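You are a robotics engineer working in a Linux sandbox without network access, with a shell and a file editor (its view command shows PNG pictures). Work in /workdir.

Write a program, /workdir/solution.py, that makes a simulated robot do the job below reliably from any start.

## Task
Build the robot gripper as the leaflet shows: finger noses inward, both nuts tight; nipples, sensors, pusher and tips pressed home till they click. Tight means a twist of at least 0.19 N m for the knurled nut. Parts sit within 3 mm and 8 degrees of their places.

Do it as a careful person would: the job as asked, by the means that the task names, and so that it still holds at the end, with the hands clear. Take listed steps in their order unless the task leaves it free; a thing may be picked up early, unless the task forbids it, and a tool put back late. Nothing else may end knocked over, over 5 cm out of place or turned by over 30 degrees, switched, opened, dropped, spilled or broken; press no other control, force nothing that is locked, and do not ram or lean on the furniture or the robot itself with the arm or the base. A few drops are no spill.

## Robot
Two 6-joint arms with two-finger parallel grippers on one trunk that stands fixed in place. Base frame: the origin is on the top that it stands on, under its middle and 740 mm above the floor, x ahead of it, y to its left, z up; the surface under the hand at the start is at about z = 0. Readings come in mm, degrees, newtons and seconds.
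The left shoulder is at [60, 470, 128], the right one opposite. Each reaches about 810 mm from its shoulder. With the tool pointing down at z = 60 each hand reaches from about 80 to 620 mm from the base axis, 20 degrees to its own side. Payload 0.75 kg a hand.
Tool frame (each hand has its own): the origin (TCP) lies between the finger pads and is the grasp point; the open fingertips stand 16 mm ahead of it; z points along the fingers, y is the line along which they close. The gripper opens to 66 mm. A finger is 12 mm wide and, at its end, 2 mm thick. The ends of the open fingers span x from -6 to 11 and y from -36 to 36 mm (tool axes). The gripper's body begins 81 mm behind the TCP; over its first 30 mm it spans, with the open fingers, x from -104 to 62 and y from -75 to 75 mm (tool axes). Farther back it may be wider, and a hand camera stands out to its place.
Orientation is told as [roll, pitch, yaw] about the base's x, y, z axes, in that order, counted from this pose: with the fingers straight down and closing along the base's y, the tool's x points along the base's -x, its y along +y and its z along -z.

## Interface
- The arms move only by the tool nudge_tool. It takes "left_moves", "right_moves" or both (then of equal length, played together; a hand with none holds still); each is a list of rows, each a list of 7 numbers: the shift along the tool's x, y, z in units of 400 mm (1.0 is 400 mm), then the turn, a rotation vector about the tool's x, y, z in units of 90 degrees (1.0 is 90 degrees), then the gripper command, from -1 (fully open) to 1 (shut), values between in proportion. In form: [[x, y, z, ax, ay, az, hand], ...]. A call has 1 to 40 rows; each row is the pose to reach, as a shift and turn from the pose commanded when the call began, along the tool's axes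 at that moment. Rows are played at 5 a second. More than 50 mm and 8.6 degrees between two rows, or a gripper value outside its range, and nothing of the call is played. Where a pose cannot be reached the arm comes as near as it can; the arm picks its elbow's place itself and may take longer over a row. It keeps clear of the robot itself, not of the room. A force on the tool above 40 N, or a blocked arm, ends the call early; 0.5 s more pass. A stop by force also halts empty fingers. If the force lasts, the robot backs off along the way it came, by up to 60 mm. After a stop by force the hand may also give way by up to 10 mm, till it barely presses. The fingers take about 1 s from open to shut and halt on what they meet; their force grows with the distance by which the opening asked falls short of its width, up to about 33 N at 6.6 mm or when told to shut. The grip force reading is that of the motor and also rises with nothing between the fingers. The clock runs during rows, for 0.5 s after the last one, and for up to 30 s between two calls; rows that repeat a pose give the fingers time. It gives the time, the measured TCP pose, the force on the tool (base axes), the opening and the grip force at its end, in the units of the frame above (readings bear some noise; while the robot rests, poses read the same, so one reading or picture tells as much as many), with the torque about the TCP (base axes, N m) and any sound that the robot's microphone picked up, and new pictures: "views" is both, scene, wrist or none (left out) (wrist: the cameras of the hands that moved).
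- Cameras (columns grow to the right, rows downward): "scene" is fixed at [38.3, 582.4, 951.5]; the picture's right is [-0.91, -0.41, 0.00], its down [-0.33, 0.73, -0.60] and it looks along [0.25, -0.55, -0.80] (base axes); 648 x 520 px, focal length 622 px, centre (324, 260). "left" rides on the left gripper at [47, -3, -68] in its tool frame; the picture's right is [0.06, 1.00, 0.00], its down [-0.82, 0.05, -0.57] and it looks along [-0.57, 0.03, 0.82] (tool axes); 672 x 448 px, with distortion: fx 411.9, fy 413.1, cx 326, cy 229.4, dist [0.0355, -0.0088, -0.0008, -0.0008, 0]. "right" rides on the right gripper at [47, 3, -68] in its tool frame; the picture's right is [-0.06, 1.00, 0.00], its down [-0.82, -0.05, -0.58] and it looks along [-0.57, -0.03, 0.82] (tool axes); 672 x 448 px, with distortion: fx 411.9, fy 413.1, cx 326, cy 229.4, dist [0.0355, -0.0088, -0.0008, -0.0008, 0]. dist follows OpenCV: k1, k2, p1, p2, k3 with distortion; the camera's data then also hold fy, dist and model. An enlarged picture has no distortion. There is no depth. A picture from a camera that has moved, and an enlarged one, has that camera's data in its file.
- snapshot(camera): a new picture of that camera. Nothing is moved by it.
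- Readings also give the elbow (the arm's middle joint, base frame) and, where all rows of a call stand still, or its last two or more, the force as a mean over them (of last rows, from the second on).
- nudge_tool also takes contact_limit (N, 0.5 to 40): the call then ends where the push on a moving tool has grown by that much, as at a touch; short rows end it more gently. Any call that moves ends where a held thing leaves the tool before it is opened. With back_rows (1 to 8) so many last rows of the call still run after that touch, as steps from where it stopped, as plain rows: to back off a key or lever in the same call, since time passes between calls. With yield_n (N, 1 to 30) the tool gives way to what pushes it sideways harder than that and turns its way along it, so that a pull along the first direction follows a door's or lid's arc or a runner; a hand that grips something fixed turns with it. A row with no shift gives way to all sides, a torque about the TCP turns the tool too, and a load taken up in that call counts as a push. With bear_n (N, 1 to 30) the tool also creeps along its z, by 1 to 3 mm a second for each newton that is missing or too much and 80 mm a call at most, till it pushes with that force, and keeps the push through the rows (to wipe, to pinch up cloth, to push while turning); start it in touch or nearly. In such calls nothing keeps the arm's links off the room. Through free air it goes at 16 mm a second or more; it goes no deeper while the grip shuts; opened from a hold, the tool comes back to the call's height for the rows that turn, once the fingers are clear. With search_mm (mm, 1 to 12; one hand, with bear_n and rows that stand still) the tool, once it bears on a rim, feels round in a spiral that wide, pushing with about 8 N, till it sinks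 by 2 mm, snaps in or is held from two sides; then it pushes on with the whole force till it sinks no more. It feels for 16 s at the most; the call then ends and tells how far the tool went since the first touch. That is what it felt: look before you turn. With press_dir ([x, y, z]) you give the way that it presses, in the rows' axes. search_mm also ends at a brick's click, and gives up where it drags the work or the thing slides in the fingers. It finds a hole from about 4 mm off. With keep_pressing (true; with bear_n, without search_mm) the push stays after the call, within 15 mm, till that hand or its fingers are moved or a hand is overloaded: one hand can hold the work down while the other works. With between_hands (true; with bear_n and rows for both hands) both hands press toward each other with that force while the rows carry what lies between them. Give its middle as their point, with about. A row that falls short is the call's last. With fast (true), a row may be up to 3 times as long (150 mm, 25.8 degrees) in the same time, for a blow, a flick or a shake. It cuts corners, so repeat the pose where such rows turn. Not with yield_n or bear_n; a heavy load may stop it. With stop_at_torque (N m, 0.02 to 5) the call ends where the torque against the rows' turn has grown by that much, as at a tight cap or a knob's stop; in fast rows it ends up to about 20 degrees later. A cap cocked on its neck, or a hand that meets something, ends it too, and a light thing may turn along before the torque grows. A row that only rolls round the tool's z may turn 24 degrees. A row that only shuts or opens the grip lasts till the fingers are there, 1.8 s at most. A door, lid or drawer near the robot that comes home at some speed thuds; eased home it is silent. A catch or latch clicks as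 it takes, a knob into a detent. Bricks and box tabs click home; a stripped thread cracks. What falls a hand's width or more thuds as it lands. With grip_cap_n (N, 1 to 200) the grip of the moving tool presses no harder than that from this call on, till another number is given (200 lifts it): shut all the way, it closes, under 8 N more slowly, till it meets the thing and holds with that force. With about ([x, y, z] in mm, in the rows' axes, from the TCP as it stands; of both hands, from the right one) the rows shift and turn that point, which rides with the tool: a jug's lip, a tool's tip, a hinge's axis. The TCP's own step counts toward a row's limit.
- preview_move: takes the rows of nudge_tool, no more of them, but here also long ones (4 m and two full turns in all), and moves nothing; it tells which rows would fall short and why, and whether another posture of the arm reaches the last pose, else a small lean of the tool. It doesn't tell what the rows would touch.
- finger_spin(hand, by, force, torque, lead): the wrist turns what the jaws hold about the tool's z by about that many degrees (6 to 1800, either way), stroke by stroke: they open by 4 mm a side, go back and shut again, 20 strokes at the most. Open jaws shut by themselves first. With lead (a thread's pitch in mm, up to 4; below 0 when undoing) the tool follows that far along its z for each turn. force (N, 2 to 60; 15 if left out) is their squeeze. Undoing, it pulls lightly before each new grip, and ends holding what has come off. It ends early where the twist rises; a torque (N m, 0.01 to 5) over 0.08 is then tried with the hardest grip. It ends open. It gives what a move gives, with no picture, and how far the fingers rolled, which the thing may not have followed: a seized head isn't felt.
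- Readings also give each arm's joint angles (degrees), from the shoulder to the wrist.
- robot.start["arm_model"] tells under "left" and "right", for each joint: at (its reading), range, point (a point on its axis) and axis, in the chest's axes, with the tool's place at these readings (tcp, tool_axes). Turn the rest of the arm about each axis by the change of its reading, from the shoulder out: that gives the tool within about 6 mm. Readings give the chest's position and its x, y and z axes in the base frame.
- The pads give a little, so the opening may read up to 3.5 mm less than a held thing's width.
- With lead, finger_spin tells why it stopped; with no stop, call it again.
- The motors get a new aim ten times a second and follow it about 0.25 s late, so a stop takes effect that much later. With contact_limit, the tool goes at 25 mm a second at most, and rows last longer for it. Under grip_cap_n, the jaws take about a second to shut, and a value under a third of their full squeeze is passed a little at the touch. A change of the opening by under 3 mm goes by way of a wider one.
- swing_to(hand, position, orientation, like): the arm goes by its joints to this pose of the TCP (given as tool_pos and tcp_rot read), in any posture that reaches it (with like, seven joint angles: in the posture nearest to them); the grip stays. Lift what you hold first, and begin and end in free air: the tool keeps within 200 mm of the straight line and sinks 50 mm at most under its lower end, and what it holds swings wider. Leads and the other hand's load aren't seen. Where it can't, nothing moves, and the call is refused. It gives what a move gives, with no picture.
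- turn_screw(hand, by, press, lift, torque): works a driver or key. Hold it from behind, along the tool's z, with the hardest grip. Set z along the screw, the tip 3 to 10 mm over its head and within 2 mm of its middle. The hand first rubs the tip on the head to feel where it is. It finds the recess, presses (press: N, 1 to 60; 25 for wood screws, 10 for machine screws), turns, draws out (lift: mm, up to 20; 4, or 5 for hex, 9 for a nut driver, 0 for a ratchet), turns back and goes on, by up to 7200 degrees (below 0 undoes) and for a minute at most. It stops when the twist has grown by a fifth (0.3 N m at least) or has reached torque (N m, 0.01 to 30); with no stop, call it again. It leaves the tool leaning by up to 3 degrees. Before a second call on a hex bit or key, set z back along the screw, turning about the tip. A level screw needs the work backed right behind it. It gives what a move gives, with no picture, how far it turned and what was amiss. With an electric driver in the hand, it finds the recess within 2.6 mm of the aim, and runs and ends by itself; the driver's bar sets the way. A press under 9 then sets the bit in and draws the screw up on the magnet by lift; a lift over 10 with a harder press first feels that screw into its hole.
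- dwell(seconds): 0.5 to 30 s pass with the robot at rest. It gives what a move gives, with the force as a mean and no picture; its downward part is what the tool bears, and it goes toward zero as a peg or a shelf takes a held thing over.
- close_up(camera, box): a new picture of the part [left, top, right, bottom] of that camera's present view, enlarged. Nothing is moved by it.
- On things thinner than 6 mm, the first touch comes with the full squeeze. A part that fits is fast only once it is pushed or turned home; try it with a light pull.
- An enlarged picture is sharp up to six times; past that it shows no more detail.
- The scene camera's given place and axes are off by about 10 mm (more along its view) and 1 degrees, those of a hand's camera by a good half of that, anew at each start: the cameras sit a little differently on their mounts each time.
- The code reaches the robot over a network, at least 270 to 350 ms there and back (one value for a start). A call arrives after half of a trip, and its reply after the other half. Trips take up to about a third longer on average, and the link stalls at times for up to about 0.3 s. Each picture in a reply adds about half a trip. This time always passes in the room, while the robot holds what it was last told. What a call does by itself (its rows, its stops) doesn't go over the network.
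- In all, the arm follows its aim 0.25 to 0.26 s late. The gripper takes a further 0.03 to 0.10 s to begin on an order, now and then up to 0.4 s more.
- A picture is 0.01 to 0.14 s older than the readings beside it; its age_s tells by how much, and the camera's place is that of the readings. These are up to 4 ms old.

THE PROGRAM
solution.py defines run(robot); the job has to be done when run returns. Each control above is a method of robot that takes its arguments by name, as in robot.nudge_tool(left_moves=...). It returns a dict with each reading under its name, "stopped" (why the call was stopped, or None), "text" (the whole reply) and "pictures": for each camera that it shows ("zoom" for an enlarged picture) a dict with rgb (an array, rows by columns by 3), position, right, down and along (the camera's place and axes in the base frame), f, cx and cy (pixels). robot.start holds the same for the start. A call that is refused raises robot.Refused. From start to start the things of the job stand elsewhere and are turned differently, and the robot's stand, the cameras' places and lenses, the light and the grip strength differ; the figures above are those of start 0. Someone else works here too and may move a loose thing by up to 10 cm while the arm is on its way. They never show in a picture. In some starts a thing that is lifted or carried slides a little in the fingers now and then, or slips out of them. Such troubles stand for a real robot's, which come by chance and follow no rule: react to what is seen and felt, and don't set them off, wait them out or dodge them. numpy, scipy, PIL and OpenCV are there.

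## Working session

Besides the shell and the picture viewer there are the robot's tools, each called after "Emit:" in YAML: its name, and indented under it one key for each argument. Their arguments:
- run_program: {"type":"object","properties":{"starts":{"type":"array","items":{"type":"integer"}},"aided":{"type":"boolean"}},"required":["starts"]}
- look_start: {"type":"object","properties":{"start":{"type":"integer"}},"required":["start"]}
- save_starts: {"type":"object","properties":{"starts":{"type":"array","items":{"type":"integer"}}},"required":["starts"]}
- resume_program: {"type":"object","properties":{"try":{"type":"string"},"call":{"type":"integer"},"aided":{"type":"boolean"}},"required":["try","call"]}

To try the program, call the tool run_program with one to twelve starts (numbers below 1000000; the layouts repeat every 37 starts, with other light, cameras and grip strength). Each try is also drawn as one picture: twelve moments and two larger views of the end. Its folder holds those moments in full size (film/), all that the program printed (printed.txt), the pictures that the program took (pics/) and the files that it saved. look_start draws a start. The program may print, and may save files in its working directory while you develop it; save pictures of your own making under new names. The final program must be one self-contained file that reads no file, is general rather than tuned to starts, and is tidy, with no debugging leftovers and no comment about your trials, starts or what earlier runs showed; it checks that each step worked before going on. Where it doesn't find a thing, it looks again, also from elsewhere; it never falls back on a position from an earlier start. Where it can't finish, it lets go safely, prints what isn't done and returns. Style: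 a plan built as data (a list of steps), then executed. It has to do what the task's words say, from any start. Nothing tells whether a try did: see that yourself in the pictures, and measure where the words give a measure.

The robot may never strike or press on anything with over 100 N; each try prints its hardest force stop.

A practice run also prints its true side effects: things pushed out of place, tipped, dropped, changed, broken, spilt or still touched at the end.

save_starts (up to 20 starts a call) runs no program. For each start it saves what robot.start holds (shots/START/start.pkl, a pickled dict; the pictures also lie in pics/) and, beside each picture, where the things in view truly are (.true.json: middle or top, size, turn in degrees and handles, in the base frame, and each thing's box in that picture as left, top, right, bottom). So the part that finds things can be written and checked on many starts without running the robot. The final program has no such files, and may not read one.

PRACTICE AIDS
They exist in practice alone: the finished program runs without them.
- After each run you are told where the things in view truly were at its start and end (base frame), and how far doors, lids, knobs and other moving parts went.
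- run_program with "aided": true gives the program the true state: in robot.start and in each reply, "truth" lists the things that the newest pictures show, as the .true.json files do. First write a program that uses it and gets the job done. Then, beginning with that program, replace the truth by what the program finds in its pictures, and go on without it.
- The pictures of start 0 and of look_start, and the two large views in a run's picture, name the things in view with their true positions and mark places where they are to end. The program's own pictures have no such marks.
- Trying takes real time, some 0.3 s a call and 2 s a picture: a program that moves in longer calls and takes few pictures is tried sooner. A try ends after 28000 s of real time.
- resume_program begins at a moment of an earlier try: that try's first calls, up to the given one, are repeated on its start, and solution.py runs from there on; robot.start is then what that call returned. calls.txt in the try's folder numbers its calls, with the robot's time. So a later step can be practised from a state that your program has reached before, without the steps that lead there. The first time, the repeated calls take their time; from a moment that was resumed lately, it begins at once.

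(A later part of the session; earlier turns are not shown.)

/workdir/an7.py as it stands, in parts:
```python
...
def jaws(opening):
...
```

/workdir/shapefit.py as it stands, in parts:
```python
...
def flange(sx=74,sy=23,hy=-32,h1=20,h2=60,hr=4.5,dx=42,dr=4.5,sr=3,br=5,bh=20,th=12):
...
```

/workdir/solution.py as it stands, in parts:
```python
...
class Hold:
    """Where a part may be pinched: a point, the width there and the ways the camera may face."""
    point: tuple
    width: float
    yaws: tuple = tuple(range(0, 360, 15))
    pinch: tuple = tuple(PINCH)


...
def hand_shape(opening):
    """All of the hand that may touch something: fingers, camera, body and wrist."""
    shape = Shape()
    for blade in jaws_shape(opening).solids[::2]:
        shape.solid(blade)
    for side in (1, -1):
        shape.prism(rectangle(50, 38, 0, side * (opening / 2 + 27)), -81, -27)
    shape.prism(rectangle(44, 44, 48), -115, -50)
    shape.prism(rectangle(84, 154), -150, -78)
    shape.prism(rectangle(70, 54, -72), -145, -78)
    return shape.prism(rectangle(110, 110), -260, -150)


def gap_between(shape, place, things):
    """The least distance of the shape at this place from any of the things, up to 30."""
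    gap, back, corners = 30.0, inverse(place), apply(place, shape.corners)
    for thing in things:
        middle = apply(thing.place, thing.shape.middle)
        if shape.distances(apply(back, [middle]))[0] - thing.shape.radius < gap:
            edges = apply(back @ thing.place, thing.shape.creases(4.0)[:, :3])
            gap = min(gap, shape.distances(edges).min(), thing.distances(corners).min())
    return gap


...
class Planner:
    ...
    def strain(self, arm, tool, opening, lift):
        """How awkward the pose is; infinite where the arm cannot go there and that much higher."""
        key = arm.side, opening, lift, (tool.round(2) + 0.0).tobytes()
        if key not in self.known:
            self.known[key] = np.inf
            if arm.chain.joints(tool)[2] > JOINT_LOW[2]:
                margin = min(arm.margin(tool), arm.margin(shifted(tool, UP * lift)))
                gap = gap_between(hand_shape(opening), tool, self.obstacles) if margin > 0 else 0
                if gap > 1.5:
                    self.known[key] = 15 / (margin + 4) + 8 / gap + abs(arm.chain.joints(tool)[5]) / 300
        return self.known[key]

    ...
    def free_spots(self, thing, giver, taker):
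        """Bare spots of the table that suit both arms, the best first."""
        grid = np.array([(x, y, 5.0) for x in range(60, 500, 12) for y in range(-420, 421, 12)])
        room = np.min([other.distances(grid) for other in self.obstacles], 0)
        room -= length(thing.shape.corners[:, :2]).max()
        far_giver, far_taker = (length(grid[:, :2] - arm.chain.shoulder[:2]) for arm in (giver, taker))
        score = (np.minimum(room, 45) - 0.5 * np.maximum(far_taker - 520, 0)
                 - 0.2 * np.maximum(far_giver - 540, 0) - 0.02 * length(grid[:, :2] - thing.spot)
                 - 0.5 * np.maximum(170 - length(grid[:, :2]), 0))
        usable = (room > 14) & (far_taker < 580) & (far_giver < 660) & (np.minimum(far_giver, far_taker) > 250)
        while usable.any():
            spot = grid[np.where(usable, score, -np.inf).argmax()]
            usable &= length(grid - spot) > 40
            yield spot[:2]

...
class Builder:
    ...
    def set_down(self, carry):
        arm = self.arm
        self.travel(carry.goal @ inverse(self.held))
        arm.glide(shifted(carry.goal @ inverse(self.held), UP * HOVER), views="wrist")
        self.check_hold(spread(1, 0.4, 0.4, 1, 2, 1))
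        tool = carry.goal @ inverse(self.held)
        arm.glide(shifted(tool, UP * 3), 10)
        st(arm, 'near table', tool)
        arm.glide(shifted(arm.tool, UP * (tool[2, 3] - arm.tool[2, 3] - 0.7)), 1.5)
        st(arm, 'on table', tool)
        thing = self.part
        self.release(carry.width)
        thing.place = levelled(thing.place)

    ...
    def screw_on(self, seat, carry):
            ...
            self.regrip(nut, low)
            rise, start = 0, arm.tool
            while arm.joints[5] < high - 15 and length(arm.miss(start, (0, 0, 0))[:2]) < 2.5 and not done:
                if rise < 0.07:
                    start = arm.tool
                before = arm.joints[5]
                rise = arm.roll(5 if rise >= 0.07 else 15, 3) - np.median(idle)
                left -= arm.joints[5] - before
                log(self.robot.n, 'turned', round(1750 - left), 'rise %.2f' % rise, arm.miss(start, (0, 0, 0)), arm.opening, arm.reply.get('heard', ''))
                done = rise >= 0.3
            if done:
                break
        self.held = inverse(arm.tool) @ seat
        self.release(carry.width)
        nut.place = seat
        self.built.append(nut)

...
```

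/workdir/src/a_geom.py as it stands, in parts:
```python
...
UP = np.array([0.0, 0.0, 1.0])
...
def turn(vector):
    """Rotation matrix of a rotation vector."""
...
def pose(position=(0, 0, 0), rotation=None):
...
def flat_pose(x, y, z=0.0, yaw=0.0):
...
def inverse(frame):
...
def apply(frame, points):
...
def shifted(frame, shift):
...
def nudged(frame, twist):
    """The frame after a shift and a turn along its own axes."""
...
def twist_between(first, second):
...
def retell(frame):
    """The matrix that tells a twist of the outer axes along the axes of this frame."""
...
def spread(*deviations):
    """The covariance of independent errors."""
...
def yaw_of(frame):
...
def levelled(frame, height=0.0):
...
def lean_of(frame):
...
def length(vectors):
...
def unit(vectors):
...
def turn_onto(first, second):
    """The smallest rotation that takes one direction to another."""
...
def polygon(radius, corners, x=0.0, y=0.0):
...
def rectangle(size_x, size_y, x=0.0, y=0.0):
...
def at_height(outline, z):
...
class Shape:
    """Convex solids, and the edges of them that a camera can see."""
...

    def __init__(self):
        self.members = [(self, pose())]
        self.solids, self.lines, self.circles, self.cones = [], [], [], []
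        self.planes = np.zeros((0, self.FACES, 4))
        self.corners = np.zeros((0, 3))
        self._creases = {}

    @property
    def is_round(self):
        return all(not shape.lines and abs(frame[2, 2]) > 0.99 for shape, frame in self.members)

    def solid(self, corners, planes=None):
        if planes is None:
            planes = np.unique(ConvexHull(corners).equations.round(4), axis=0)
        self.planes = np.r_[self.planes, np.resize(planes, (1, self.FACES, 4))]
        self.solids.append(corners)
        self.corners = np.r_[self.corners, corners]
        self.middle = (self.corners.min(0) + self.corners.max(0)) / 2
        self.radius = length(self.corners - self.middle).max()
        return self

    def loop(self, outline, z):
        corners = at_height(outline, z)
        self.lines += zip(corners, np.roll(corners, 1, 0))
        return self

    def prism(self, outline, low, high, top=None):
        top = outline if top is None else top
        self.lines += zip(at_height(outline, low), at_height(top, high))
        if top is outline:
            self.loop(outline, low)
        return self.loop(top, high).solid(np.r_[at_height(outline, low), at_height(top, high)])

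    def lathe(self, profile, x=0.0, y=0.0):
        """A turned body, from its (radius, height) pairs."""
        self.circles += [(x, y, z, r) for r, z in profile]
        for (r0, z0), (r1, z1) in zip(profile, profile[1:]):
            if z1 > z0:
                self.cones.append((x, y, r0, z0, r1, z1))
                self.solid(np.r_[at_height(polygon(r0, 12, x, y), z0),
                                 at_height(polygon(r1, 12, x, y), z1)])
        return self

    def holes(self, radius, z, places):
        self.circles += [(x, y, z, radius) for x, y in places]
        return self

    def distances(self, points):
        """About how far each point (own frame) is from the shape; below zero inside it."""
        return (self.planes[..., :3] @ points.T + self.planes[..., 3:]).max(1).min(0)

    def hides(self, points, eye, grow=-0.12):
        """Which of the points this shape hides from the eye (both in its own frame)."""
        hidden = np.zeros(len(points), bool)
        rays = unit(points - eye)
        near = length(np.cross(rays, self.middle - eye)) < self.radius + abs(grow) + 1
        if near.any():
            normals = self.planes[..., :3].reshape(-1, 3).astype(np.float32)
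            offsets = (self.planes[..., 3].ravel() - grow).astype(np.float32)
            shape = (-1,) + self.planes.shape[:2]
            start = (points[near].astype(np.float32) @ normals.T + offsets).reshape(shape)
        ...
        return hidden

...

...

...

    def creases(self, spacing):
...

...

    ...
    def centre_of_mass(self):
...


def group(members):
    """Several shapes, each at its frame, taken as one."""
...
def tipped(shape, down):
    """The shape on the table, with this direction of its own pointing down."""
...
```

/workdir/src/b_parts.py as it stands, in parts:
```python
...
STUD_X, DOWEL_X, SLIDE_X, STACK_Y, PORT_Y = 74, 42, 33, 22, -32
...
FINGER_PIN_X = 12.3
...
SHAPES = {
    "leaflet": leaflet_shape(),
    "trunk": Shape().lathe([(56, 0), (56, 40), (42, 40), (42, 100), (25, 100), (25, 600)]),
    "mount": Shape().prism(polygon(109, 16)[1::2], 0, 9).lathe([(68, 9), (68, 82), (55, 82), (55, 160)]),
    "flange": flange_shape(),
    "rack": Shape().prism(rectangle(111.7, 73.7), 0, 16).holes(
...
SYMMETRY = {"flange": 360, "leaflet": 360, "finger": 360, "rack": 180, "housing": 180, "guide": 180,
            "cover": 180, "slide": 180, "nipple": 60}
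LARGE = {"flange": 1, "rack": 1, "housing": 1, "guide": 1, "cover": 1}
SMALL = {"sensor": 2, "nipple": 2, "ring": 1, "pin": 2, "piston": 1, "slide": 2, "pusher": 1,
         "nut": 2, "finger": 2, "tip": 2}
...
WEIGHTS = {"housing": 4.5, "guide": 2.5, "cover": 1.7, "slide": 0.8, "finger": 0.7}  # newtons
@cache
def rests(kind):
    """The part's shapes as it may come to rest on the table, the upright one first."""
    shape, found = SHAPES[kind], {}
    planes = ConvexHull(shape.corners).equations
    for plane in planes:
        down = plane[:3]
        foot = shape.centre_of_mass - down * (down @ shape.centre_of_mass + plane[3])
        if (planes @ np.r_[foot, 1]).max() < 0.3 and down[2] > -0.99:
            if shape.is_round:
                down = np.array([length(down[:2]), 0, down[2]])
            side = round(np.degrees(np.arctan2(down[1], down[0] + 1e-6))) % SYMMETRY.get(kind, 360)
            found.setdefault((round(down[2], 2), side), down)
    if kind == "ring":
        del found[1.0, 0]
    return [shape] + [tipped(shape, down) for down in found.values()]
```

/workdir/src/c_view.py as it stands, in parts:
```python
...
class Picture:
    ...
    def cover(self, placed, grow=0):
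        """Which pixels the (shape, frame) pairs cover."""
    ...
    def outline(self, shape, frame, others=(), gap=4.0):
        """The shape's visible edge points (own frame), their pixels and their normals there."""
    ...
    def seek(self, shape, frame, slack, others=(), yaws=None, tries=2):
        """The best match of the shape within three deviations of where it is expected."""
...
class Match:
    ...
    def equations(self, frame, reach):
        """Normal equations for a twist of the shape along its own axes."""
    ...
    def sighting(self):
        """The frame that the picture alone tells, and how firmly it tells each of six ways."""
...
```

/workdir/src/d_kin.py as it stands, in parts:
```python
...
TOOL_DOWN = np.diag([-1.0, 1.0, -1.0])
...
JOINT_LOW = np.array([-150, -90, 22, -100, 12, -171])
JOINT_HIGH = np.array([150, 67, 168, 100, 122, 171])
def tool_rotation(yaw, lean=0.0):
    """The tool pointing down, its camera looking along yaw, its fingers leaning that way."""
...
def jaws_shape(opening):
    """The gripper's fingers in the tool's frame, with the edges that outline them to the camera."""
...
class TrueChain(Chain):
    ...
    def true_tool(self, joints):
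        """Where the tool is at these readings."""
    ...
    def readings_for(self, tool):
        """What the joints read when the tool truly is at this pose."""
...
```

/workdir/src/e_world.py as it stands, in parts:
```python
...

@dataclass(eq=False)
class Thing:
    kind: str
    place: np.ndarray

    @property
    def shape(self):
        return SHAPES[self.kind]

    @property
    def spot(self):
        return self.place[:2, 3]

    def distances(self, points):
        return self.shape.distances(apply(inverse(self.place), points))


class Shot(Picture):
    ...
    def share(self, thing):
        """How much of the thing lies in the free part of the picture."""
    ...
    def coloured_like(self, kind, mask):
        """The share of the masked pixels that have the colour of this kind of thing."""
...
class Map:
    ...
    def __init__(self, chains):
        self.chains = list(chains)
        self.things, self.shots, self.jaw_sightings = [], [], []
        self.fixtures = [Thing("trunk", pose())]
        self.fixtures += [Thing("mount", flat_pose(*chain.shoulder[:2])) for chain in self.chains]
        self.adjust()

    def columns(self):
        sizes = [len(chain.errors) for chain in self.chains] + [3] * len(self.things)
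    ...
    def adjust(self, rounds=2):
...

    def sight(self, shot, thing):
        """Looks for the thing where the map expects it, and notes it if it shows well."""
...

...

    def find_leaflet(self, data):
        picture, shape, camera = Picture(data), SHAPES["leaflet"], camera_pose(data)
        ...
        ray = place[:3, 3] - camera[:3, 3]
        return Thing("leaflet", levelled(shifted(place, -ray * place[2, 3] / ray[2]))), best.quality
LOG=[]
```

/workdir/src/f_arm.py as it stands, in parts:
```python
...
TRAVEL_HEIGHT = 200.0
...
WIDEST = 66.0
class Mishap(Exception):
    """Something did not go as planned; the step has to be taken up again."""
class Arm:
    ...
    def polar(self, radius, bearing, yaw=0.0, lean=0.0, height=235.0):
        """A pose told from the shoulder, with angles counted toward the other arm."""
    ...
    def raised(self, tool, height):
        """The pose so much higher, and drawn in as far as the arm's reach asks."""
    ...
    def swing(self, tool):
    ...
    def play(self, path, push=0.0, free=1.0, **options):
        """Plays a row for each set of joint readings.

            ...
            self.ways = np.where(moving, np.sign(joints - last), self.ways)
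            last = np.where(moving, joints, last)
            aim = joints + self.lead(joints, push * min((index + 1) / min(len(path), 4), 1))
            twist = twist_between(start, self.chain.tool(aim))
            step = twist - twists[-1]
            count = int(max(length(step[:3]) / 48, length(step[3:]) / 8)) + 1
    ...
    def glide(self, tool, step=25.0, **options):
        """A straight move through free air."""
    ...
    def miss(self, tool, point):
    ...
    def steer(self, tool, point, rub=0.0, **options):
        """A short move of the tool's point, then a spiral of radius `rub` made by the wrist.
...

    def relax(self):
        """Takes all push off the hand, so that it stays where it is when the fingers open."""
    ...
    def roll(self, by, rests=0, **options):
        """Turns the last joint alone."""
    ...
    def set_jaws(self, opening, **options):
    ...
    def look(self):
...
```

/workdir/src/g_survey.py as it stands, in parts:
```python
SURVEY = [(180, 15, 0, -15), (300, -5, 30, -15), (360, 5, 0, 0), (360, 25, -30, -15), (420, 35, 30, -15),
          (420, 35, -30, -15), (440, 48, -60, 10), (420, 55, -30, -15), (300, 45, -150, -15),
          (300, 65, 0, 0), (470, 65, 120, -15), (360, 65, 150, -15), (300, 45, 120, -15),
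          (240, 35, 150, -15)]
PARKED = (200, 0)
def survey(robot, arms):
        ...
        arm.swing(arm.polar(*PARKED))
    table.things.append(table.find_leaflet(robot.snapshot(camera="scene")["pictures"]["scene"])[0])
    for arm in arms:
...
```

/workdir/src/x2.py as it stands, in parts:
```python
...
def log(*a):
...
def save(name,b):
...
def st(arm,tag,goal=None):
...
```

```bash
cd /workdir && python3 - <<'EOF'
p='/workdir/src/b_parts.py';s=open(p).read()
a=s.index('@cache\ndef rests')
s=s[:a]+'''@cache
def rests(kind):
    """The part's shapes as it may come to rest on the table, the upright one first."""
    shape, found = SHAPES[kind], {}
    corners = shape.corners - shape.centre_of_mass
    rocked = unit(at_height(polygon(0.4, 12), 1))
    for down in ConvexHull(corners).equations[:, :3]:
        steady = (corners @ turn_onto(UP, down) @ rocked.T).max(0).min() > (corners @ down).max()
        if steady and down[2] > -0.99 and (kind != "ring" or down[2] < 0.99):
            if shape.is_round:
                down = np.array([length(down[:2]), 0, down[2]])
            side = round(np.degrees(np.arctan2(down[1], down[0] + 1e-6))) % SYMMETRY.get(kind, 360)
            found.setdefault((round(down[2], 2), side), down)
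    return [shape] + [tipped(shape, down) for down in found.values()]
'''
open(p,'w').write(s)

p='/workdir/src/a_geom.py';s=open(p).read()
s=s.replace('''    @property
    def is_round(self):''','''    @property
    def rest(self):
        """The pose of the part itself, which may lie tipped, in this shape."""
        return self.members[0][1]

    @property
    def is_round(self):''')
open(p,'w').write(s)

p='/workdir/src/e_world.py';s=open(p).read()
a=s.index('@dataclass(eq=False)');b=s.index('    @property\n    def spot')
s=s[:a]+'''@dataclass(eq=False)
class Thing:
    """Something on the table; `evidence` tells how well the pictures bore it out."""
    kind: str
    place: np.ndarray
    shape: Shape = None
    evidence: float = 0.0

    def __post_init__(self):
        self.shape = self.shape or SHAPES[self.kind]

    @property
    def body(self):
        return self.place @ self.shape.rest

'''+s[b:]
s=s.replace('''        self.things, self.shots, self.jaw_sightings = [], [], []
''','''        self.things, self.shots, self.jaw_sightings = [], [], []
        self.counts = {**LARGE, **SMALL}
        self.built = SHAPES["flange"]
''')
a=s.index('    def sight(self, shot');b=s.index('    def find_leaflet')
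s=s[:a]+'''    @property
    def everything(self):
        return self.things + self.fixtures

    def match(self, shot, thing, shift=1.0, yaw=1.0):
        """Looks for the thing where the map expects it."""
        return shot.seek(thing.shape, shot.frame(thing), self.slack(shot, thing, shift, yaw),
                         shot.before(thing, self.everything))

    def sight(self, shot, thing):
        shot.sightings.pop(thing, None)
        if shot.share(thing) > (0.3 if thing.kind in LARGE else 0.7):
            found = self.match(shot, thing)
            if found.quality > 0.6:
                shot.sightings[thing] = found.sighting()

    def of_kind(self, kind):
        return [thing for thing in self.things if thing.kind == kind]

    def missing(self, kinds):
        return [kind for kind in kinds if len(self.of_kind(kind)) < self.counts[kind]]

    def is_free(self, spot):
        point = np.array([[*spot, 5.0]])
        return all(thing.distances(point)[0] > 5 for thing in self.everything)

    def guess(self, blob, kind, shape):
        """The best match of this shape to the blob, or None if it is no such thing."""
        shot, mixed = blob.shot, len(shape.members) > 1
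        if blob.radius < 0.35 * shape.radius or shot.coloured_like(kind, blob.mask) < 0.03:
            return None
        trial = Thing(kind, flat_pose(*blob.spot), shape)
        slack = self.slack(shot, trial, min(abs(blob.radius - shape.radius), 90) / 3 + 3, 10)
        yaws = 360 if abs(shape.rest[2, 2]) < 0.99 else SYMMETRY.get(kind, 0)
        match = shot.seek(shape, shot.frame(trial), slack, shot.before(trial, self.everything), yaws, 4)
        trial.place = shot.camera @ match.frame
        colour = shot.coloured_like(kind, shot.cover([(shape, match.frame)], -1) & ~shot.blocked)
        shown = shot.share(trial) * len(match.points) / (len(shot.outline(shape, match.frame)[0]) + 1)
        likely = match.quality > (0.7 if kind in LARGE and not mixed else 0.55) and (mixed or colour > 0.4)
        if likely and shown > 0.65 and length(trial.spot - blob.spot) < blob.radius + 5:
            return match
        return None

    def discover_large(self, shot):
        for kind in self.missing(LARGE):
            shape = self.built if kind == "flange" else SHAPES[kind]
            for blob in shot.blobs(self.everything, 25):
                match = self.guess(blob, kind, shape)
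                if match:
                    self.things.append(Thing(kind, levelled(shot.camera @ match.frame), shape))
                    if shot in self.shots:
                        shot.sightings[self.things[-1]] = match.sighting()
                        self.adjust()
                    break

    def identify(self, blob, forms, shots):
        """The thing that explains the blob best, judged in several shots; None if there is none."""
        options = []
        for kind, shape in forms:
            match = self.guess(blob, kind, shape)
            if match:
                thing = Thing(kind, levelled(blob.shot.camera @ match.frame), shape)
                views = [shot for shot in shots if shot is not blob.shot and shot.share(thing) > 0.9]
                views.sort(key=lambda shot: length(shot.camera[:2, 3] - thing.spot))
                matches = [self.match(shot, thing, 1, 2) for shot in views[:3]]
                matches = [match] + [view for view in matches if len(view.points) > 10]
                thing.evidence = np.mean([view.evidence for view in matches])
                log2('    ?', blob.spot.round(), round(blob.radius), kind, round(lean_of(shape.rest)), thing.spot.round(), round(thing.evidence, 1), [round(view.quality, 2) for view in matches])
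                if np.mean([view.quality for view in matches]) > 0.58:
                    options.append(thing)
        return max(options, key=lambda option: option.evidence, default=None)

    def discover_small(self, shots, forms):
        """Explains the blobs by these (kind, shape) pairs; of too many of a kind the best are kept."""
        blobs = [blob for shot in shots for blob in shot.blobs(self.everything, 9)]
        for blob in sorted(blobs, key=lambda blob: blob.awkwardness + blob.radius / 100):
            if blob.radius < 70 and self.is_free(blob.spot):
                thing = self.identify(blob, forms, shots)
                if thing and self.is_free(thing.spot):
                    self.things.append(thing)
        for kind in SMALL:
            for thing in sorted(self.of_kind(kind), key=lambda thing: -thing.evidence)[self.counts[kind]:]:
                self.things.remove(thing)

    def discover_missing(self, shots):
        for _ in range(2):
            forms = [(kind, shape) for kind in self.missing(SMALL) for shape in rests(kind)]
            if forms:
                self.discover_small(shots, forms)

    def study(self):
        """Finds the large things, which calibrate the arms, and then the small ones."""
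        for shot in self.shots * 2:
            for thing in self.things:
                if thing not in shot.sightings:
                    self.sight(shot, thing)
            self.adjust(2 if shot.sightings else 1)
            self.discover_large(shot)
        leaflet = self.fixtures[-1]
        views = sorted(self.shots, key=lambda shot: -shot.share(leaflet))[:7]
        twists = [twist_between(shot.frame(leaflet), shot.seek(
            leaflet.shape, shot.frame(leaflet), spread(8, 8, 0.5, 0.1, 0.1, 1.5)).frame) for shot in views]
        leaflet.place = levelled(nudged(leaflet.place, np.median(twists, 0)))
        self.discover_small(self.shots, [(kind, SHAPES[kind]) for kind in SMALL])
        self.discover_missing(self.shots)
        for shot, thing in itertools.product(self.shots, self.things):
            self.sight(shot, thing)
        self.adjust(3)
        self.shots = []

    def review(self, shots):
        """Forgets the things that these shots do not bear out, and looks in them for all that are missing."""
        for thing in list(self.things):
            views = [self.match(shot, thing) for shot in shots
                     if shot.share(thing) > (0.5 if thing.kind in LARGE else 0.9)]
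            qualities = [view.quality for view in views if len(view.points) > 15]
            if qualities and np.mean(qualities) < 0.5:
                log('    forget', thing.kind, thing.spot.round(), np.round(qualities, 2))
                self.things.remove(thing)
        for shot in shots:
            self.discover_large(shot)
        self.discover_missing(shots)

'''+s[b:]
s=s.replace('''        return Thing("leaflet", levelled(shifted(place, -ray * place[2, 3] / ray[2]))), best.quality
LOG=[]''','''        self.fixtures.append(Thing("leaflet", levelled(shifted(place, -ray * place[2, 3] / ray[2]))))''')
s=s.replace("            self.adjust()\n        return best.quality\n","            self.adjust()\n")
open(p,'w').write(s)

p='/workdir/src/g_survey.py';s=open(p).read()
s=s.replace('''    table.things.append(table.find_leaflet(robot.snapshot(camera="scene")["pictures"]["scene"])[0])''','''    table.find_leaflet(robot.snapshot(camera="scene")["pictures"]["scene"])''')
open(p,'w').write(s)

p='/workdir/src/f_arm.py';s=open(p).read()
s=s.replace('''            last = np.where(moving, joints, last)
''','''            last = np.where(moving, joints, last)
            if push:
                self.ways[1:3] = 1
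''')
s=s.replace('''    def relax(self):''','''    def press(self, push, **options):
        """Pushes straight down on what the hand or its load touches."""
        self.ways = np.zeros(6)
        self.play([self.joints] * 6, push, free=0, **options)

    def relax(self):''')
open(p,'w').write(s)
EOF
cat > src/h_plan.py <<'EOF'


# ---------------------------------------------------------------- choosing grasps

PINCH = np.array([2.5, 0.0, 11.5])  # where the pads meet a part, in the tool's frame
HOVER = 40.0
SLIGHT_LEANS = (0, 10, 20)
ALL_LEANS = (0, 12, -12, 24, -24, 35, -35, 44, -44, 50)


@dataclass(frozen=True)
class Hold:
    """Where a part may be pinched: a point, the width there and the ways the camera may face."""
    point: tuple
    width: float
    yaws: tuple = tuple(range(0, 360, 15))
    cost: float = 0.0


HOLDS = {
    "sensor": [Hold((0, 0, 18), 14)],
    "nipple": [Hold((0, 0, 16.5), 14.9, tuple(range(0, 360, 60))),
               Hold((0, 0, 16.5), 17.2, tuple(range(30, 360, 60)), 4.0)],
    "ring": [Hold((0, 0, 6), 26)],
    "pin": [Hold((0, 0, 21.5), 8)],
    "housing": [Hold((0, 0, 16), 46, (0, 180))],
    "piston": [Hold((0, 0, 22), 12)],
    "guide": [Hold((0, 0, 8), 46, (0, 180))],
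    "slide": [Hold((0, 0, 19), 14, (0, 90, 180, 270))],
    "cover": [Hold((0, 0, 5.8), 46, (0, 180))],
    "pusher": [Hold((0, 0, 7.5), 18)],
    "nut": [Hold((0, 0, 12), 26)],
    "finger": [Hold((0, 0, 24), 24, (0, 180)), Hold((4.35, 0, 35), 32.7, (90, 270), 0.5)],
    "tip": [Hold((0, 0, 10), 16)],
}


@cache
def hand_shape(opening):
    """All of the hand that may touch something: fingers, camera, body and wrist."""
    shape = Shape()
    for blade in jaws_shape(opening).solids[::2]:
        shape.solid(blade)
    for side in (1, -1):
        shape.prism(rectangle(50, 38, 0, side * (opening / 2 + 27)), -81, -27)
    shape.prism(rectangle(44, 44, 48), -115, -54)
    shape.prism(rectangle(84, 154), -150, -78)
    shape.prism(rectangle(70, 54, -71), -145, -84)
    return shape.prism(rectangle(110, 110), -260, -150)


def gap_between(shape, place, things):
    """The least distance of the shape at this place from any of the things, up to 30."""
    gap, back, corners = 30.0, inverse(place), apply(place, shape.corners)
    for thing in things:
        middle = apply(thing.place, thing.shape.middle)
        if shape.distances(apply(back, [middle]))[0] - thing.shape.radius < gap:
            edges = apply(back @ thing.place, thing.shape.creases(4.0)[:, :3])
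            gap = min(gap, shape.distances(edges).min(), thing.distances(corners).min())
    return gap


def clearance(tool):
    """How high the lowest corner of the hand is over the table."""
    return apply(tool, hand_shape(0).corners)[:, 2].min()


@dataclass
class Carry:
    """One move of a part: the arm, the tool's pose in the part's frame, and how the part is left."""
    arm: Arm
    grasp: np.ndarray
    width: float
    goal: Thing
    cost: float


def cheapest(carries):
    return min(filter(None, carries), key=lambda carry: carry.cost, default=None)


def alike(thing):
    """The thing in each turn in which it looks and works the same."""
    step = SYMMETRY.get(thing.kind, 15) if abs(thing.body[2, 2]) > 0.99 else 360
    return [replace(thing, place=thing.place @ flat_pose(0, 0, 0, yaw)) for yaw in range(0, 360, step)]


def grasps(thing, leans):
    """(Tool pose in the part's frame, width, cost) of each way to take it with level jaws."""
    for hold, lean in itertools.product(HOLDS[thing.kind], leans):
        for yaw in hold.yaws:
            across = thing.body[:3, :3] @ turn((0, 0, yaw))[:, 1]
            rotation = tool_rotation(np.degrees(np.arctan2(-across[0], across[1])), lean)
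            tool = pose(apply(thing.body, hold.point), rotation) @ pose(-PINCH)
            rise = max(thing.place[2, 3] + 1.0 - clearance(tool), 0)
            if abs(across[2]) < 0.05 and rise < 4:
                yield inverse(thing.body) @ shifted(tool, UP * rise), hold.width, hold.cost + abs(lean) / 12


def more_upright(thing):
    """The shapes in which a tipped part may be let go so that it ends nearer to upright."""
    upright, down = SHAPES[thing.kind], -thing.shape.rest[2, :3]
    shapes = [shape for shape in rests(thing.kind) if lean_of(shape.rest) < lean_of(thing.body) - 40]
    if down[2] < 0.99:
        side = unit(down * (1, 1, 0))
        foot = upright.corners[upright.corners[:, 2] < 0.5] - upright.centre_of_mass
        slant = 0.5 * np.arctan2((foot @ side).max(), upright.centre_of_mass[2])
        shapes.append(tipped(upright, side * np.sin(slant) - UP * np.cos(slant)))
    return sorted(shapes, key=lambda shape: lean_of(shape.rest))


class Planner:
    """Weighs the ways to move one thing among the others."""

    def __init__(self, table, thing):
        self.thing = thing
        self.obstacles = [other for other in table.everything if other is not thing]
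        self.known = {}

    def strain(self, arm, tool, opening, lift=HOVER):
        """How awkward the pose is; infinite where the arm cannot go there and that much higher."""
        key = arm.side, opening, lift, (tool.round(2) + 0.0).tobytes()
        if key not in self.known:
            self.known[key] = np.inf
            joints = arm.chain.joints(tool)
            if joints[2] > JOINT_LOW[2] and abs(joints[3]) < JOINT_HIGH[3] + 10 and clearance(tool) > 0:
                margin = min(arm.margin(tool), arm.margin(shifted(tool, UP * lift)))
                gap = gap_between(hand_shape(opening), tool, self.obstacles) if margin > 0 else 0
                if gap > 1.5:
                    stretch = max(62 - joints[2], 0)
                    self.known[key] = 15 / (margin + 4) + 8 / gap + stretch / 5 + abs(joints[5]) / 300
        return self.known[key]

    def carry(self, arm, thing, goals, lift=HOVER, leans=ALL_LEANS):
        """The easiest carry of the thing to one of the goals, or None."""
        best = Carry(arm, None, 0, None, np.inf)
        for grasp, width, cost in grasps(thing, leans):
            start = cost + self.strain(arm, thing.body @ grasp, width + 14) if cost < best.cost - 1 else np.inf
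            for goal in goals if start < best.cost - 0.5 else []:
                total = start + self.strain(arm, goal.body @ grasp, width + 8, lift)
                if total < best.cost:
                    best = Carry(arm, grasp, width, goal, total)
        return best if best.goal else None

    def free_spots(self, giver, taker):
        """Bare spots of the table that suit both arms, the best first."""
        grid = np.array([(x, y, 5.0) for x in range(60, 560, 12) for y in range(-540, 541, 12)])
        room = np.min([other.distances(grid) for other in self.obstacles], 0)
        room -= length(self.thing.shape.corners[:, :2]).max()
        far_giver, far_taker = (length(grid[:, :2] - arm.chain.shoulder[:2]) for arm in (giver, taker))
        wanted = 45 if self.thing.body[2, 2] > 0.99 else 150
        score = (np.minimum(room, wanted) - 0.5 * np.maximum(far_taker - 520, 0)
                 - 0.2 * np.maximum(far_giver - 540, 0) - 0.02 * length(grid[:, :2] - self.thing.spot)
                 - 0.5 * np.maximum(170 - length(grid[:, :2]), 0))
        usable = (room > 14) & (far_taker < 580) & (far_giver < 660) & (np.minimum(far_giver, far_taker) > 280)
        for _ in range(10):
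            if usable.any():
                spot = grid[np.where(usable, score, -np.inf).argmax()]
                usable &= length(grid - spot) > 40
                yield spot[:2]

    def turned(self, spot, shape, step=30):
        """The thing in this shape at the spot, in each turn that makes a difference."""
        span = SYMMETRY.get(self.thing.kind, 1) if abs(shape.rest[2, 2]) > 0.99 else 360
        return [Thing(self.thing.kind, flat_pose(*spot, 0, yaw), shape) for yaw in range(0, span, step)]

    def relay(self, giver, taker, onward):
        """The giver's carry to a spot from where the taker can go on; onward(taker, thing) plans that."""
        found = []
        if length(self.thing.spot - giver.chain.shoulder[:2]) < 740:
            for spot in self.free_spots(giver, taker):
                for stop in self.turned(spot, self.thing.shape):
                    second = onward(taker, stop)
                    first = second and self.carry(giver, self.thing, alike(stop))
                    if first:
                        found.append(replace(first, cost=first.cost + second.cost + 1))
                if len({tuple(carry.goal.spot) for carry in found}) >= 3:
                    break
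        return cheapest(found)

    def first_carry(self, arms, takers, onward, easy):
        """The carry that `onward` plans if it is easy; else the better of it and a way by another spot."""
        direct = cheapest(onward(arm, self.thing) for arm in takers)
        if direct and direct.cost < easy:
            return direct
        return cheapest([direct] + [self.relay(giver, taker, onward) for giver in arms for taker in takers])

    def toward_seat(self, arms, seats, lift):
        def onward(arm, thing):
            return self.carry(arm, thing, seats, lift, SLIGHT_LEANS)

        takers = [arm for arm in arms if length(seats[0].spot - arm.chain.shoulder[:2]) < 640]
        return self.first_carry(arms, takers, onward, 6)

    def toward_upright(self, arms):
        shapes = more_upright(self.thing)
        spots = {arm: list(self.free_spots(arm, arm))[:4] for arm in arms}

        def onward(arm, thing):
            for shape in shapes:
                goals = [goal for spot in spots[arm] for stop in self.turned(spot, shape, 15) for goal in alike(stop)]
                carry = self.carry(arm, thing, goals)
                if carry:
                    return replace(carry, cost=carry.cost + lean_of(shape.rest) / 10)
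            return None

        return self.first_carry(arms, arms, onward, 25)
EOF
cat > src/i_job.py <<'EOF'


# ---------------------------------------------------------------- handling parts

class Handler:
    """Takes, carries and sets down parts, with one arm at a time, and keeps the map up to date."""

    def __init__(self, arms, table):
        self.arms, self.table = arms, table
        self.arm = arms[0]
        self.part = self.held = self.width = None

    @property
    def body(self):
        """Where the held part is."""
        return self.arm.tool @ self.held

    def in_view(self):
        """All that a picture may show: the things of the map and the held part."""
        return self.table.everything + ([Thing(self.part.kind, self.body)] if self.part else [])

    def aloft(self, tool):
        return self.arm.raised(tool, TRAVEL_HEIGHT - tool[2, 3])

    def room_at(self, tool):
        """The least distance from anything of the hand and its load at this pose."""
        shapes = [(hand_shape(WIDEST), tool)] + ([(SHAPES[self.part.kind], tool @ self.held)] if self.part else [])
        return min(gap_between(shape, place, self.table.everything) for shape, place in shapes)

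    def travel(self, tool):
        """Rises and swings to high above the pose; draws the arm in if it would brush something."""
        arm = self.arm
        if arm.tool[2, 3] < TRAVEL_HEIGHT - 20:
            arm.glide(self.aloft(arm.tool), 35)
        goal = self.aloft(tool)
        way = np.linspace(arm.joints, arm.chain.readings_for(goal), 12)
        rooms = [self.room_at(arm.chain.true_tool(joints)) for joints in way]
        if min(rooms) < min(15, rooms[0], rooms[-1]):
            log('    detour', np.round(rooms))
            for joints in way[0], way[-1]:
                arm.swing(arm.polar(290, -arm.sign * joints[0]))
        arm.swing(goal)

    def park(self):
        self.travel(self.arm.polar(*PARKED))

    def use(self, arm):
        if arm is not self.arm:
            self.park()
            self.arm = arm

    def look_round(self, spot, kinds):
        """Looks the table over, near the spot first, till no part of these kinds is missing."""
        def rank(view):
            arm, tool = view
            camera = tool @ arm.chain.mount
            middle = camera[:2, 3] - camera[:2, 2] * camera[2, 3] / camera[2, 2]
            return length(middle - spot) // 130, arm is not self.arm, length(middle - spot)

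        views = sorted(((arm, arm.polar(*view)) for arm in self.arms for view in SURVEY), key=rank)
        for first in range(0, len(views), 4):
            shots = []
            for arm, tool in views[first:first + 4]:
                self.use(arm)
                arm.asked = WIDEST
                self.travel(tool)
                shots.append(arm.look())
            self.table.review(shots)
            log(N(), '   looked round', self.table.missing(self.table.counts), [(t.kind, t.spot.round(), round(lean_of(t.body))) for kind in kinds for t in self.table.of_kind(kind)])
            if not self.table.missing(kinds):
                return

    def locate(self, thing):
        """Finds the thing from close by; it is struck from the map if it is not there."""
        shot = self.arm.look()
        match = shot.seek(thing.shape, shot.frame(thing), spread(2.5, 2.5, 0.4, 0.15, 0.15, 5),
                          shot.before(thing, self.in_view()))
        log(N(), '  seen', thing.kind, round(match.quality, 2), len(match.points), twist_between(thing.place, shot.camera @ match.frame))
        if match.quality < 0.5:
            self.table.things.remove(thing)
            raise Mishap(f"the {thing.kind} is not where it was")
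        thing.place = levelled(shot.camera @ match.frame, thing.place[2, 3])

    def come_down(self, tool):
        """Lowers the open hand to the pose, and does so anew if it ends too far off."""
        arm = self.arm
        for attempt in range(3):
            if attempt:
                arm.glide(arm.raised(tool, 25))
            arm.glide(shifted(tool, UP * 6), 12)
            arm.steer(tool, PINCH)
            st(arm, 'at part', tool)
            if (abs(arm.miss(tool, PINCH)) < (2, 2, 2)).all():
                return

    def pick(self, thing, carry):
        self.use(carry.arm)
        arm = self.arm
        self.travel(thing.body @ carry.grasp)
        arm.asked = carry.width + 14
        arm.glide(shifted(thing.body @ carry.grasp, UP * HOVER), views="wrist")
        self.locate(thing)
        self.come_down(thing.body @ carry.grasp)
        arm.set_jaws(0, grip_cap_n=6 if thing.kind == "ring" else 200)
        st(arm, 'shut', thing.body @ carry.grasp)
        if abs(arm.opening + 1 - carry.width) > 4:
            raise Mishap(f"the fingers missed the {thing.kind}")
        self.table.things.remove(thing)
        self.part, self.width = thing, carry.width
        self.held = inverse(arm.tool) @ thing.body
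        self.held[1, 3] -= apply(self.held @ carry.grasp, PINCH)[1]
        arm.gripped, arm.load = arm.opening, WEIGHTS.get(thing.kind, 0.0)
        arm.glide(shifted(arm.tool, UP * HOVER), 12, views="wrist")
        self.check_hold()

    def check_hold(self):
        """Finds how the part sits in the fingers, where it may have slid."""
        shot, shape, mount = self.arm.look(), SHAPES[self.part.kind], self.arm.chain.mount
        lever = retell(pose(-PINCH) @ self.held)

        def fit(slide, slack):
            frame = inverse(mount) @ shifted(self.held, -slide * self.arm.tool[2, :3])
            return shot.fit(shape, frame, lever @ slack @ lever.T, (10, 6, 4, 2.5, 1.5))

        match = fit(0, spread(1, 0.4, 0.5, 1, 2, 1))
        slid = max((fit(slide, spread(2, 0.4, 1.5, 1, 5, 2)) for slide in (-6, -3, 0, 3, 6, 9)),
                   key=lambda option: option.evidence)
        log(N(), '  held', round(match.quality, 2), len(match.points), twist_between(self.held, mount @ match.frame), *(['SLID', round(slid.quality, 2), len(slid.points), twist_between(self.held, mount @ slid.frame)] if slid.evidence > match.evidence + 0.4 else []))
        if slid.quality > match.quality + 0.08:
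            match = slid
        self.held = mount @ match.frame
        return shot

    def let_go(self):
        """Opens as wide as there is room, and lifts the hand off."""
        arm = self.arm
        arm.relax()
        roomy = gap_between(hand_shape(self.width + 16), arm.tool, self.table.everything) > 3
        self.part = None
        arm.set_jaws(self.width + (16 if roomy else 8))
        st(arm, 'open')
        arm.glide(arm.raised(arm.tool, HOVER), 12, views="wrist")

    def set_down(self, goal):
        arm = self.arm
        self.travel(goal.body @ inverse(self.held))
        arm.glide(arm.raised(goal.body @ inverse(self.held), HOVER), views="wrist")
        self.check_hold()
        tool = goal.body @ inverse(self.held)
        tool = shifted(tool, UP * max(-clearance(tool), 0))
        arm.glide(shifted(tool, UP * 5), 10)
        for _ in range(3):
            if arm.miss(tool, PINCH)[2] < -0.7:
                arm.steer(shifted(tool, -UP), PINCH, free=0.3)
                st(arm, 'on table', tool)
        self.table.things.append(goal)
        self.let_go()
        self.locate(goal)

    def put_away(self):
        """Sets the held part down on a bare spot, as it stood or lay before."""
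        planner, grasp = Planner(self.table, self.part), inverse(self.held)
        goals = [goal for spot in [self.part.spot, *planner.free_spots(self.arm, self.arm)]
                 for stop in planner.turned(spot, self.part.shape, 15) for goal in alike(stop)
                 if gap_between(goal.shape, goal.place, planner.obstacles) > 5]
        self.set_down(min(goals, key=lambda goal: planner.strain(self.arm, goal.body @ grasp, self.width + 8)))

    def free_hand(self):
        """Leaves the hand open and empty after a mishap."""
        arm = self.arm
        if self.part and arm.opening > arm.gripped - 3.5:
            self.put_away()
        else:
            self.part, arm.load = None, 0.0
            arm.set_jaws(max(arm.opening + 10, arm.asked))


# ---------------------------------------------------------------- building

@dataclass(frozen=True)
class Step:
    """What to do, with which part, and its seat (x, y, z, yaw) on the flange.

    The part goes `depth` deep into or onto its `base`, and may have to click there.
    """
    action: str
    kind: str
    seat: tuple
    depth: float = 0.0
    base: str = "flange"
    clicks: bool = False


class Builder(Handler):
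    """Puts the parts onto the flange."""

    def __init__(self, arms, table):
        super().__init__(arms, table)
        self.seat = self.target = None

    @property
    def stack(self):
        """The flange with all that is built onto it."""
        for thing in self.table.of_kind("flange"):
            return thing
        raise Mishap("the flange is not to be seen")

    def see_stack(self, shot):
        """The pose of the flange as this shot shows it."""
        stack = self.stack
        match = shot.seek(stack.shape, shot.frame(stack), spread(2, 2, 0.5, 0.15, 0.15, 0.6),
                          shot.before(stack, self.in_view()))
        log(N(), '  stack', round(match.quality, 2), len(match.points), twist_between(stack.place, shot.camera @ match.frame))
        if len(match.points) < 50:
            return None
        if match.quality < 0.45:
            self.table.things.remove(stack)
            raise Mishap("the flange is not where it was")
        stack.place = levelled(shot.camera @ match.frame)
        return shot.camera @ match.frame

    def see_base(self, shot, seen, step, seat):
        """The seat as the play of the part that bears it has shifted it."""
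        members = self.table.built.members
        base = min((member for member in members if member[0] is SHAPES[step.base]),
                   key=lambda member: length(member[1][:3, 3] - seat[:3, 3]))
        frame = inverse(shot.camera) @ seen
        others = [(member[0], frame @ member[1]) for member in members if member is not base]
        others += shot.before(self.stack, self.in_view())
        rock = 40 / base[0].radius
        match = shot.seek(base[0], frame @ base[1], spread(1, 1, 0.2, rock, rock, rock), others)
        log(N(), '  base', round(match.quality, 2), len(match.points), twist_between(frame @ base[1], match.frame))
        if len(match.points) < 30 or match.quality < 0.55:
            return self.seat
        return inverse(frame) @ match.frame @ inverse(base[1]) @ seat

    def aim(self, step, seat):
        """Finds the held part and its seat in one picture."""
        shot = self.check_hold()
        seen = self.see_stack(shot)
        if seen is not None:
            if step.base != "flange":
                self.seat = self.see_base(shot, seen, step, seat)
            entry = seen @ self.seat @ pose(UP * step.depth)
            self.target = levelled(entry, entry[2, 3] - step.depth)

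    def tool_at(self, height):
        """The tool's pose with the held part so high over its seat."""
        return shifted(self.target, UP * height) @ inverse(self.held)

    @property
    def offset(self):
        return self.body[:3, 3] - self.target[:3, 3]

    def vantage(self):
        """A pose near the seat from which the camera sees the stack past a large held part."""
        arm, shot, stack = self.arm, self.arm.look(), self.stack
        load = [(SHAPES[self.part.kind], inverse(arm.chain.mount) @ self.held)]

        def merit(tool):
            if arm.margin(tool) < 0 or self.room_at(tool) < 15:
                return 0
            return len(shot.outline(stack.shape, inverse(tool @ arm.chain.mount) @ stack.place, load)[0])

        return max((self.aloft(self.tool_at(0) @ pose((back, aside, 0)))
                    for back in (0, 60, 120) for aside in (0, -70, 70)), key=merit)

    def sink(self, step, seat):
        """Lowers the lined-up part into its seat and presses it home; tells whether it sits."""
        arm, point = self.arm, self.held[:3, 3]
        arm.heard = ""
        for level, free in ((7, 0.6), (3, 0.4), (-4, 0)):
            arm.steer(self.tool_at(step.depth + level), point, free=free)
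            st(arm, 'level %d' % level, self.tool_at(step.depth + level))
        if self.offset[2] > step.depth - 2.5:
            arm.steer(self.tool_at(step.depth - 1), point, rub=3.5, push=2, free=0)
            st(arm, 'rubbed', self.tool_at(step.depth))
        while 2.5 < self.offset[2] < step.depth - 2.5:
            before = self.offset[2]
            arm.steer(self.tool_at(max(before - 12, 0)), point, push=1, free=0)
            st(arm, 'down', self.tool_at(0))
            if self.offset[2] > max(before - 3, 2.5):
                arm.steer(self.tool_at(self.offset[2] - 2), point, rub=2.5, push=4, free=0)
                st(arm, 'rubbed', self.tool_at(0))
                if self.offset[2] > before - 3:
                    break
        for push in (10, 15, 20) if step.clicks else (3, 7):
            if self.offset[2] > min(step.depth - 2.5, 7) or "snap" in arm.heard and push > 10:
                break
            arm.press(push, views="wrist")
            st(arm, 'pressed %d' % push, self.tool_at(0))
            self.check_hold()
            if not step.clicks and abs(self.offset[2]) < 2 and length(self.offset[:2]) < 6:
                return True
        return "snap" in arm.heard

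    def insert(self, step, goal):
        arm = self.arm
        self.seat = seat = inverse(self.stack.place) @ goal.place
        self.target = goal.place
        if step.kind in LARGE:
            self.travel(self.vantage())
            self.aim(step, seat)
        self.travel(self.tool_at(0))
        for attempt in range(4):
            for height in (60, 12):
                arm.glide(arm.raised(self.tool_at(0), step.depth + height), views="wrist")
                self.aim(step, seat)
            save('m', self)
            if self.sink(step, seat):
                break
            log('   NOT SEATED', self.offset)
            arm.glide(arm.raised(arm.tool, step.depth + 12 - self.offset[2]), 8)
        else:
            raise Mishap(f"the {step.kind} does not go in")
        log('   SEATED', attempt, self.offset)
        self.table.counts[step.kind] -= 1
        self.table.built = group(self.table.built.members + [(SHAPES[step.kind], seat)])
        self.let_go()
        self.stack.shape = self.table.built
        shot = arm.look()
        seen = self.see_stack(shot)
        log('   after', seen is not None and self.see_base(shot, seen, replace(step, base=step.kind), seat) is None)

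    def mount(self, step):
        """Moves a part one stage on: upright, into reach, or into its seat. Tells whether it is there."""
        if any(shape is SHAPES[step.kind] and length(frame[:2, 3] - step.seat[:2]) < 1
               for shape, frame in self.table.built.members):
            return True
        seats = alike(Thing(step.kind, self.stack.place @ flat_pose(*step.seat)))
        for thing in sorted(self.table.of_kind(step.kind),
                            key=lambda thing: lean_of(thing.body) + length(thing.spot - seats[0].spot) / 100):
            planner = Planner(self.table, thing)
            if thing.shape is SHAPES[thing.kind]:
                carry = planner.toward_seat(self.arms, seats, step.depth + 12)
            else:
                carry = planner.toward_upright(self.arms)
            if carry:
                log('##', N(), step.kind, round(lean_of(thing.body)), thing.spot.round(), carry.arm.side, 'direct' if carry.goal in seats else carry.goal.spot, 'cost', round(carry.cost, 1), 'lean', round(180 - lean_of(thing.body @ carry.grasp)), 'joints', carry.arm.chain.joints(thing.body @ carry.grasp).round(), carry.arm.chain.joints(carry.goal.body @ carry.grasp).round())
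                self.pick(thing, carry)
                if carry.goal in seats:
                    self.insert(step, carry.goal)
                    return True
                self.set_down(carry.goal)
                return False
        raise Mishap(f"no {step.kind} is there to be taken")

    def grip_nut(self, step, roll):
        """Takes a new grip on the nut with the last joint at this angle; tells how high the nut still is."""
        arm = self.arm
        arm.set_jaws(40)
        arm.roll(roll - arm.joints[5], views="wrist")
        height = self.see_nut(step)
        tool = pose(self.target[:3, 3] + UP * (height + 20), tool_rotation(yaw_of(arm.tool[:3, :3] @ TOOL_DOWN)))
        tool = tool @ pose((-1, 0, 0))
        log('    miss', arm.miss(tool, PINCH))
        if length(arm.miss(tool, PINCH) * (1, 1, 0.5)) > 2:
            arm.glide(arm.raised(tool, 25))
            self.come_down(tool)
        arm.set_jaws(0, grip_cap_n=200)
        if abs(arm.opening - 24.5) > 3:
            raise Mishap("the fingers missed the nut")
        return height

    def see_nut(self, step):
        shot = self.arm.look()
        seen = self.see_stack(shot)
        self.target = (self.stack.place if seen is None else seen) @ flat_pose(*step.seat)
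        match = max((shot.fit(SHAPES["nut"], inverse(shot.camera) @ shifted(self.target, UP * height),
                              spread(0.25, 0.25, 2, 0.2, 0.2, 1)) for height in (0, 2, 4, 6)),
                    key=lambda option: option.quality)
        log(N(), '  nut', round(match.quality, 2), len(match.points), twist_between(self.target, shot.camera @ match.frame))
        if match.quality < 0.45:
            raise Mishap("the nut is not on its stud")
        return (inverse(self.target) @ shot.camera @ match.frame)[2, 3]

    def free_rolls(self, arm, spot):
        """The widest run of tool poses over the spot through which the hand can roll freely."""
        bearing = np.degrees(np.arctan2(*(spot - arm.chain.shoulder)[1::-1]))
        tools = [pose(spot, tool_rotation(bearing - roll)) for roll in range(-140, 141, 10)]
        runs = itertools.groupby(tools, lambda tool: gap_between(hand_shape(40), tool, self.table.fixtures) > 12)
        return max((list(run) for free, run in runs if free), key=len, default=[])

    def tighten(self, step):
        """Runs the nut down in long strokes, then turns it in short steps till the twist is high."""
        spot = apply(self.stack.place, step.seat[:3]) + UP * 22
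        self.use(min(self.arms, key=lambda arm: length(spot - arm.chain.shoulder)))
        arm, tools = self.arm, self.free_rolls(self.arm, spot)
        if len(tools) < 5:
            raise Mishap("there is no room to turn the nut")
        low, high = (arm.chain.readings_for(tool)[5] for tool in (tools[0], tools[-1]))
        log('##', N(), 'tighten', arm.side, low, high, arm.chain.joints(tools[0]).round())
        self.travel(tools[0])
        arm.asked = 40
        arm.glide(arm.raised(tools[0], HOVER))
        idle, peaks, turned = [], [], 0
        for _ in range(int(3500 / (high - low)) + 5):
            height = self.grip_nut(step, low)
            run = min((height - 1.0) * 360, high - arm.joints[5])
            if run > 15:
                arm.roll(run, 3)
                idle.append(arm.twist)
                turned += run
                st(arm, 'ran %d %.2f' % (turned, arm.twist))
            rise, peak, start = 0.0, 0.0, arm.tool
            while arm.joints[5] < high - 10 and length(arm.miss(start, PINCH * UP)[:2]) < 2.5 and peak < 0.3:
                if rise < 0.07:
                    start = arm.tool
                turned += 15 if rise < 0.07 else 5
                arm.roll(15 if rise < 0.07 else 5, 3)
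                rise = arm.twist - np.median(idle + [0.1])
                peak = max(peak, rise)
                log(N(), '  turned', round(turned), 'rise %.2f' % rise, arm.miss(start, PINCH * UP), arm.opening, arm.reply.get('heard', '')) if rise > 0.05 else 0
            peaks.append(peak)
            if peak >= 0.3 or sum(peak >= 0.24 for peak in peaks) >= 2:
                break
        log('   TIGHT', np.round(peaks, 2))
        self.width = 26
        self.let_go()
        return max(peaks) >= 0.22


PLAN = [
    Step("mount", "sensor", (-63, PORT_Y, 4, 0), 10, clicks=True),
    Step("mount", "sensor", (63, PORT_Y, 4, 0), 10, clicks=True),
    Step("mount", "nipple", (-21, PORT_Y, 4, 30), 10, clicks=True),
    Step("mount", "nipple", (21, PORT_Y, 4, 30), 10, clicks=True),
    Step("mount", "ring", (0, STACK_Y, 14, 0), 8),
    Step("mount", "pin", (-DOWEL_X, STACK_Y, 2, 0), 12),
    Step("mount", "pin", (DOWEL_X, STACK_Y, 2, 0), 12),
    Step("mount", "housing", (0, STACK_Y, 14, 0), 60),
    Step("mount", "piston", (0, STACK_Y, 24, 0), 14, "housing"),
    Step("mount", "guide", (0, STACK_Y, 38, 0), 36),
    Step("mount", "slide", (-SLIDE_X, STACK_Y, 42, 0), 10, "guide"),
    Step("mount", "slide", (SLIDE_X, STACK_Y, 42, 0), 10, "guide"),
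    Step("mount", "cover", (0, STACK_Y, 52, 0), 26),
    Step("mount", "pusher", (0, STACK_Y, 64, 0), 8, "piston", clicks=True),
    Step("mount", "nut", (-STUD_X, STACK_Y, 67, 0), 7),
    Step("tighten", "nut", (-STUD_X, STACK_Y, 61, 0)),
    Step("mount", "nut", (STUD_X, STACK_Y, 67, 0), 7),
    Step("tighten", "nut", (STUD_X, STACK_Y, 61, 0)),
    Step("mount", "finger", (-SLIDE_X, STACK_Y, 62, 0), 16, "slide"),
    Step("mount", "finger", (SLIDE_X, STACK_Y, 62, 180), 16, "slide"),
    Step("mount", "tip", (FINGER_PIN_X - SLIDE_X, STACK_Y, 102, 0), 8, "finger", clicks=True),
    Step("mount", "tip", (SLIDE_X - FINGER_PIN_X, STACK_Y, 102, 0), 8, "finger", clicks=True),
]


def carry_out(builder, step):
    """Works at the step till it is done, looking round after each mishap; tells whether it got done."""
    troubled = False
    for _ in range(8):
        try:
            if troubled:
                spot = builder.arm.tool[:2, 3]
                builder.free_hand()
                builder.look_round(spot, (step.kind, "flange"))
                troubled = False
            if getattr(builder, step.action)(step):
                return True
        except Mishap as mishap:
            log('!!', N(), mishap, builder.arm.tool[:3, 3], builder.arm.reply["clock"])
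            save('e', builder)
            print(f"{step.action} {step.kind}: {mishap}")
            troubled = True
    return False
EOF
```

```text
(no output)
```

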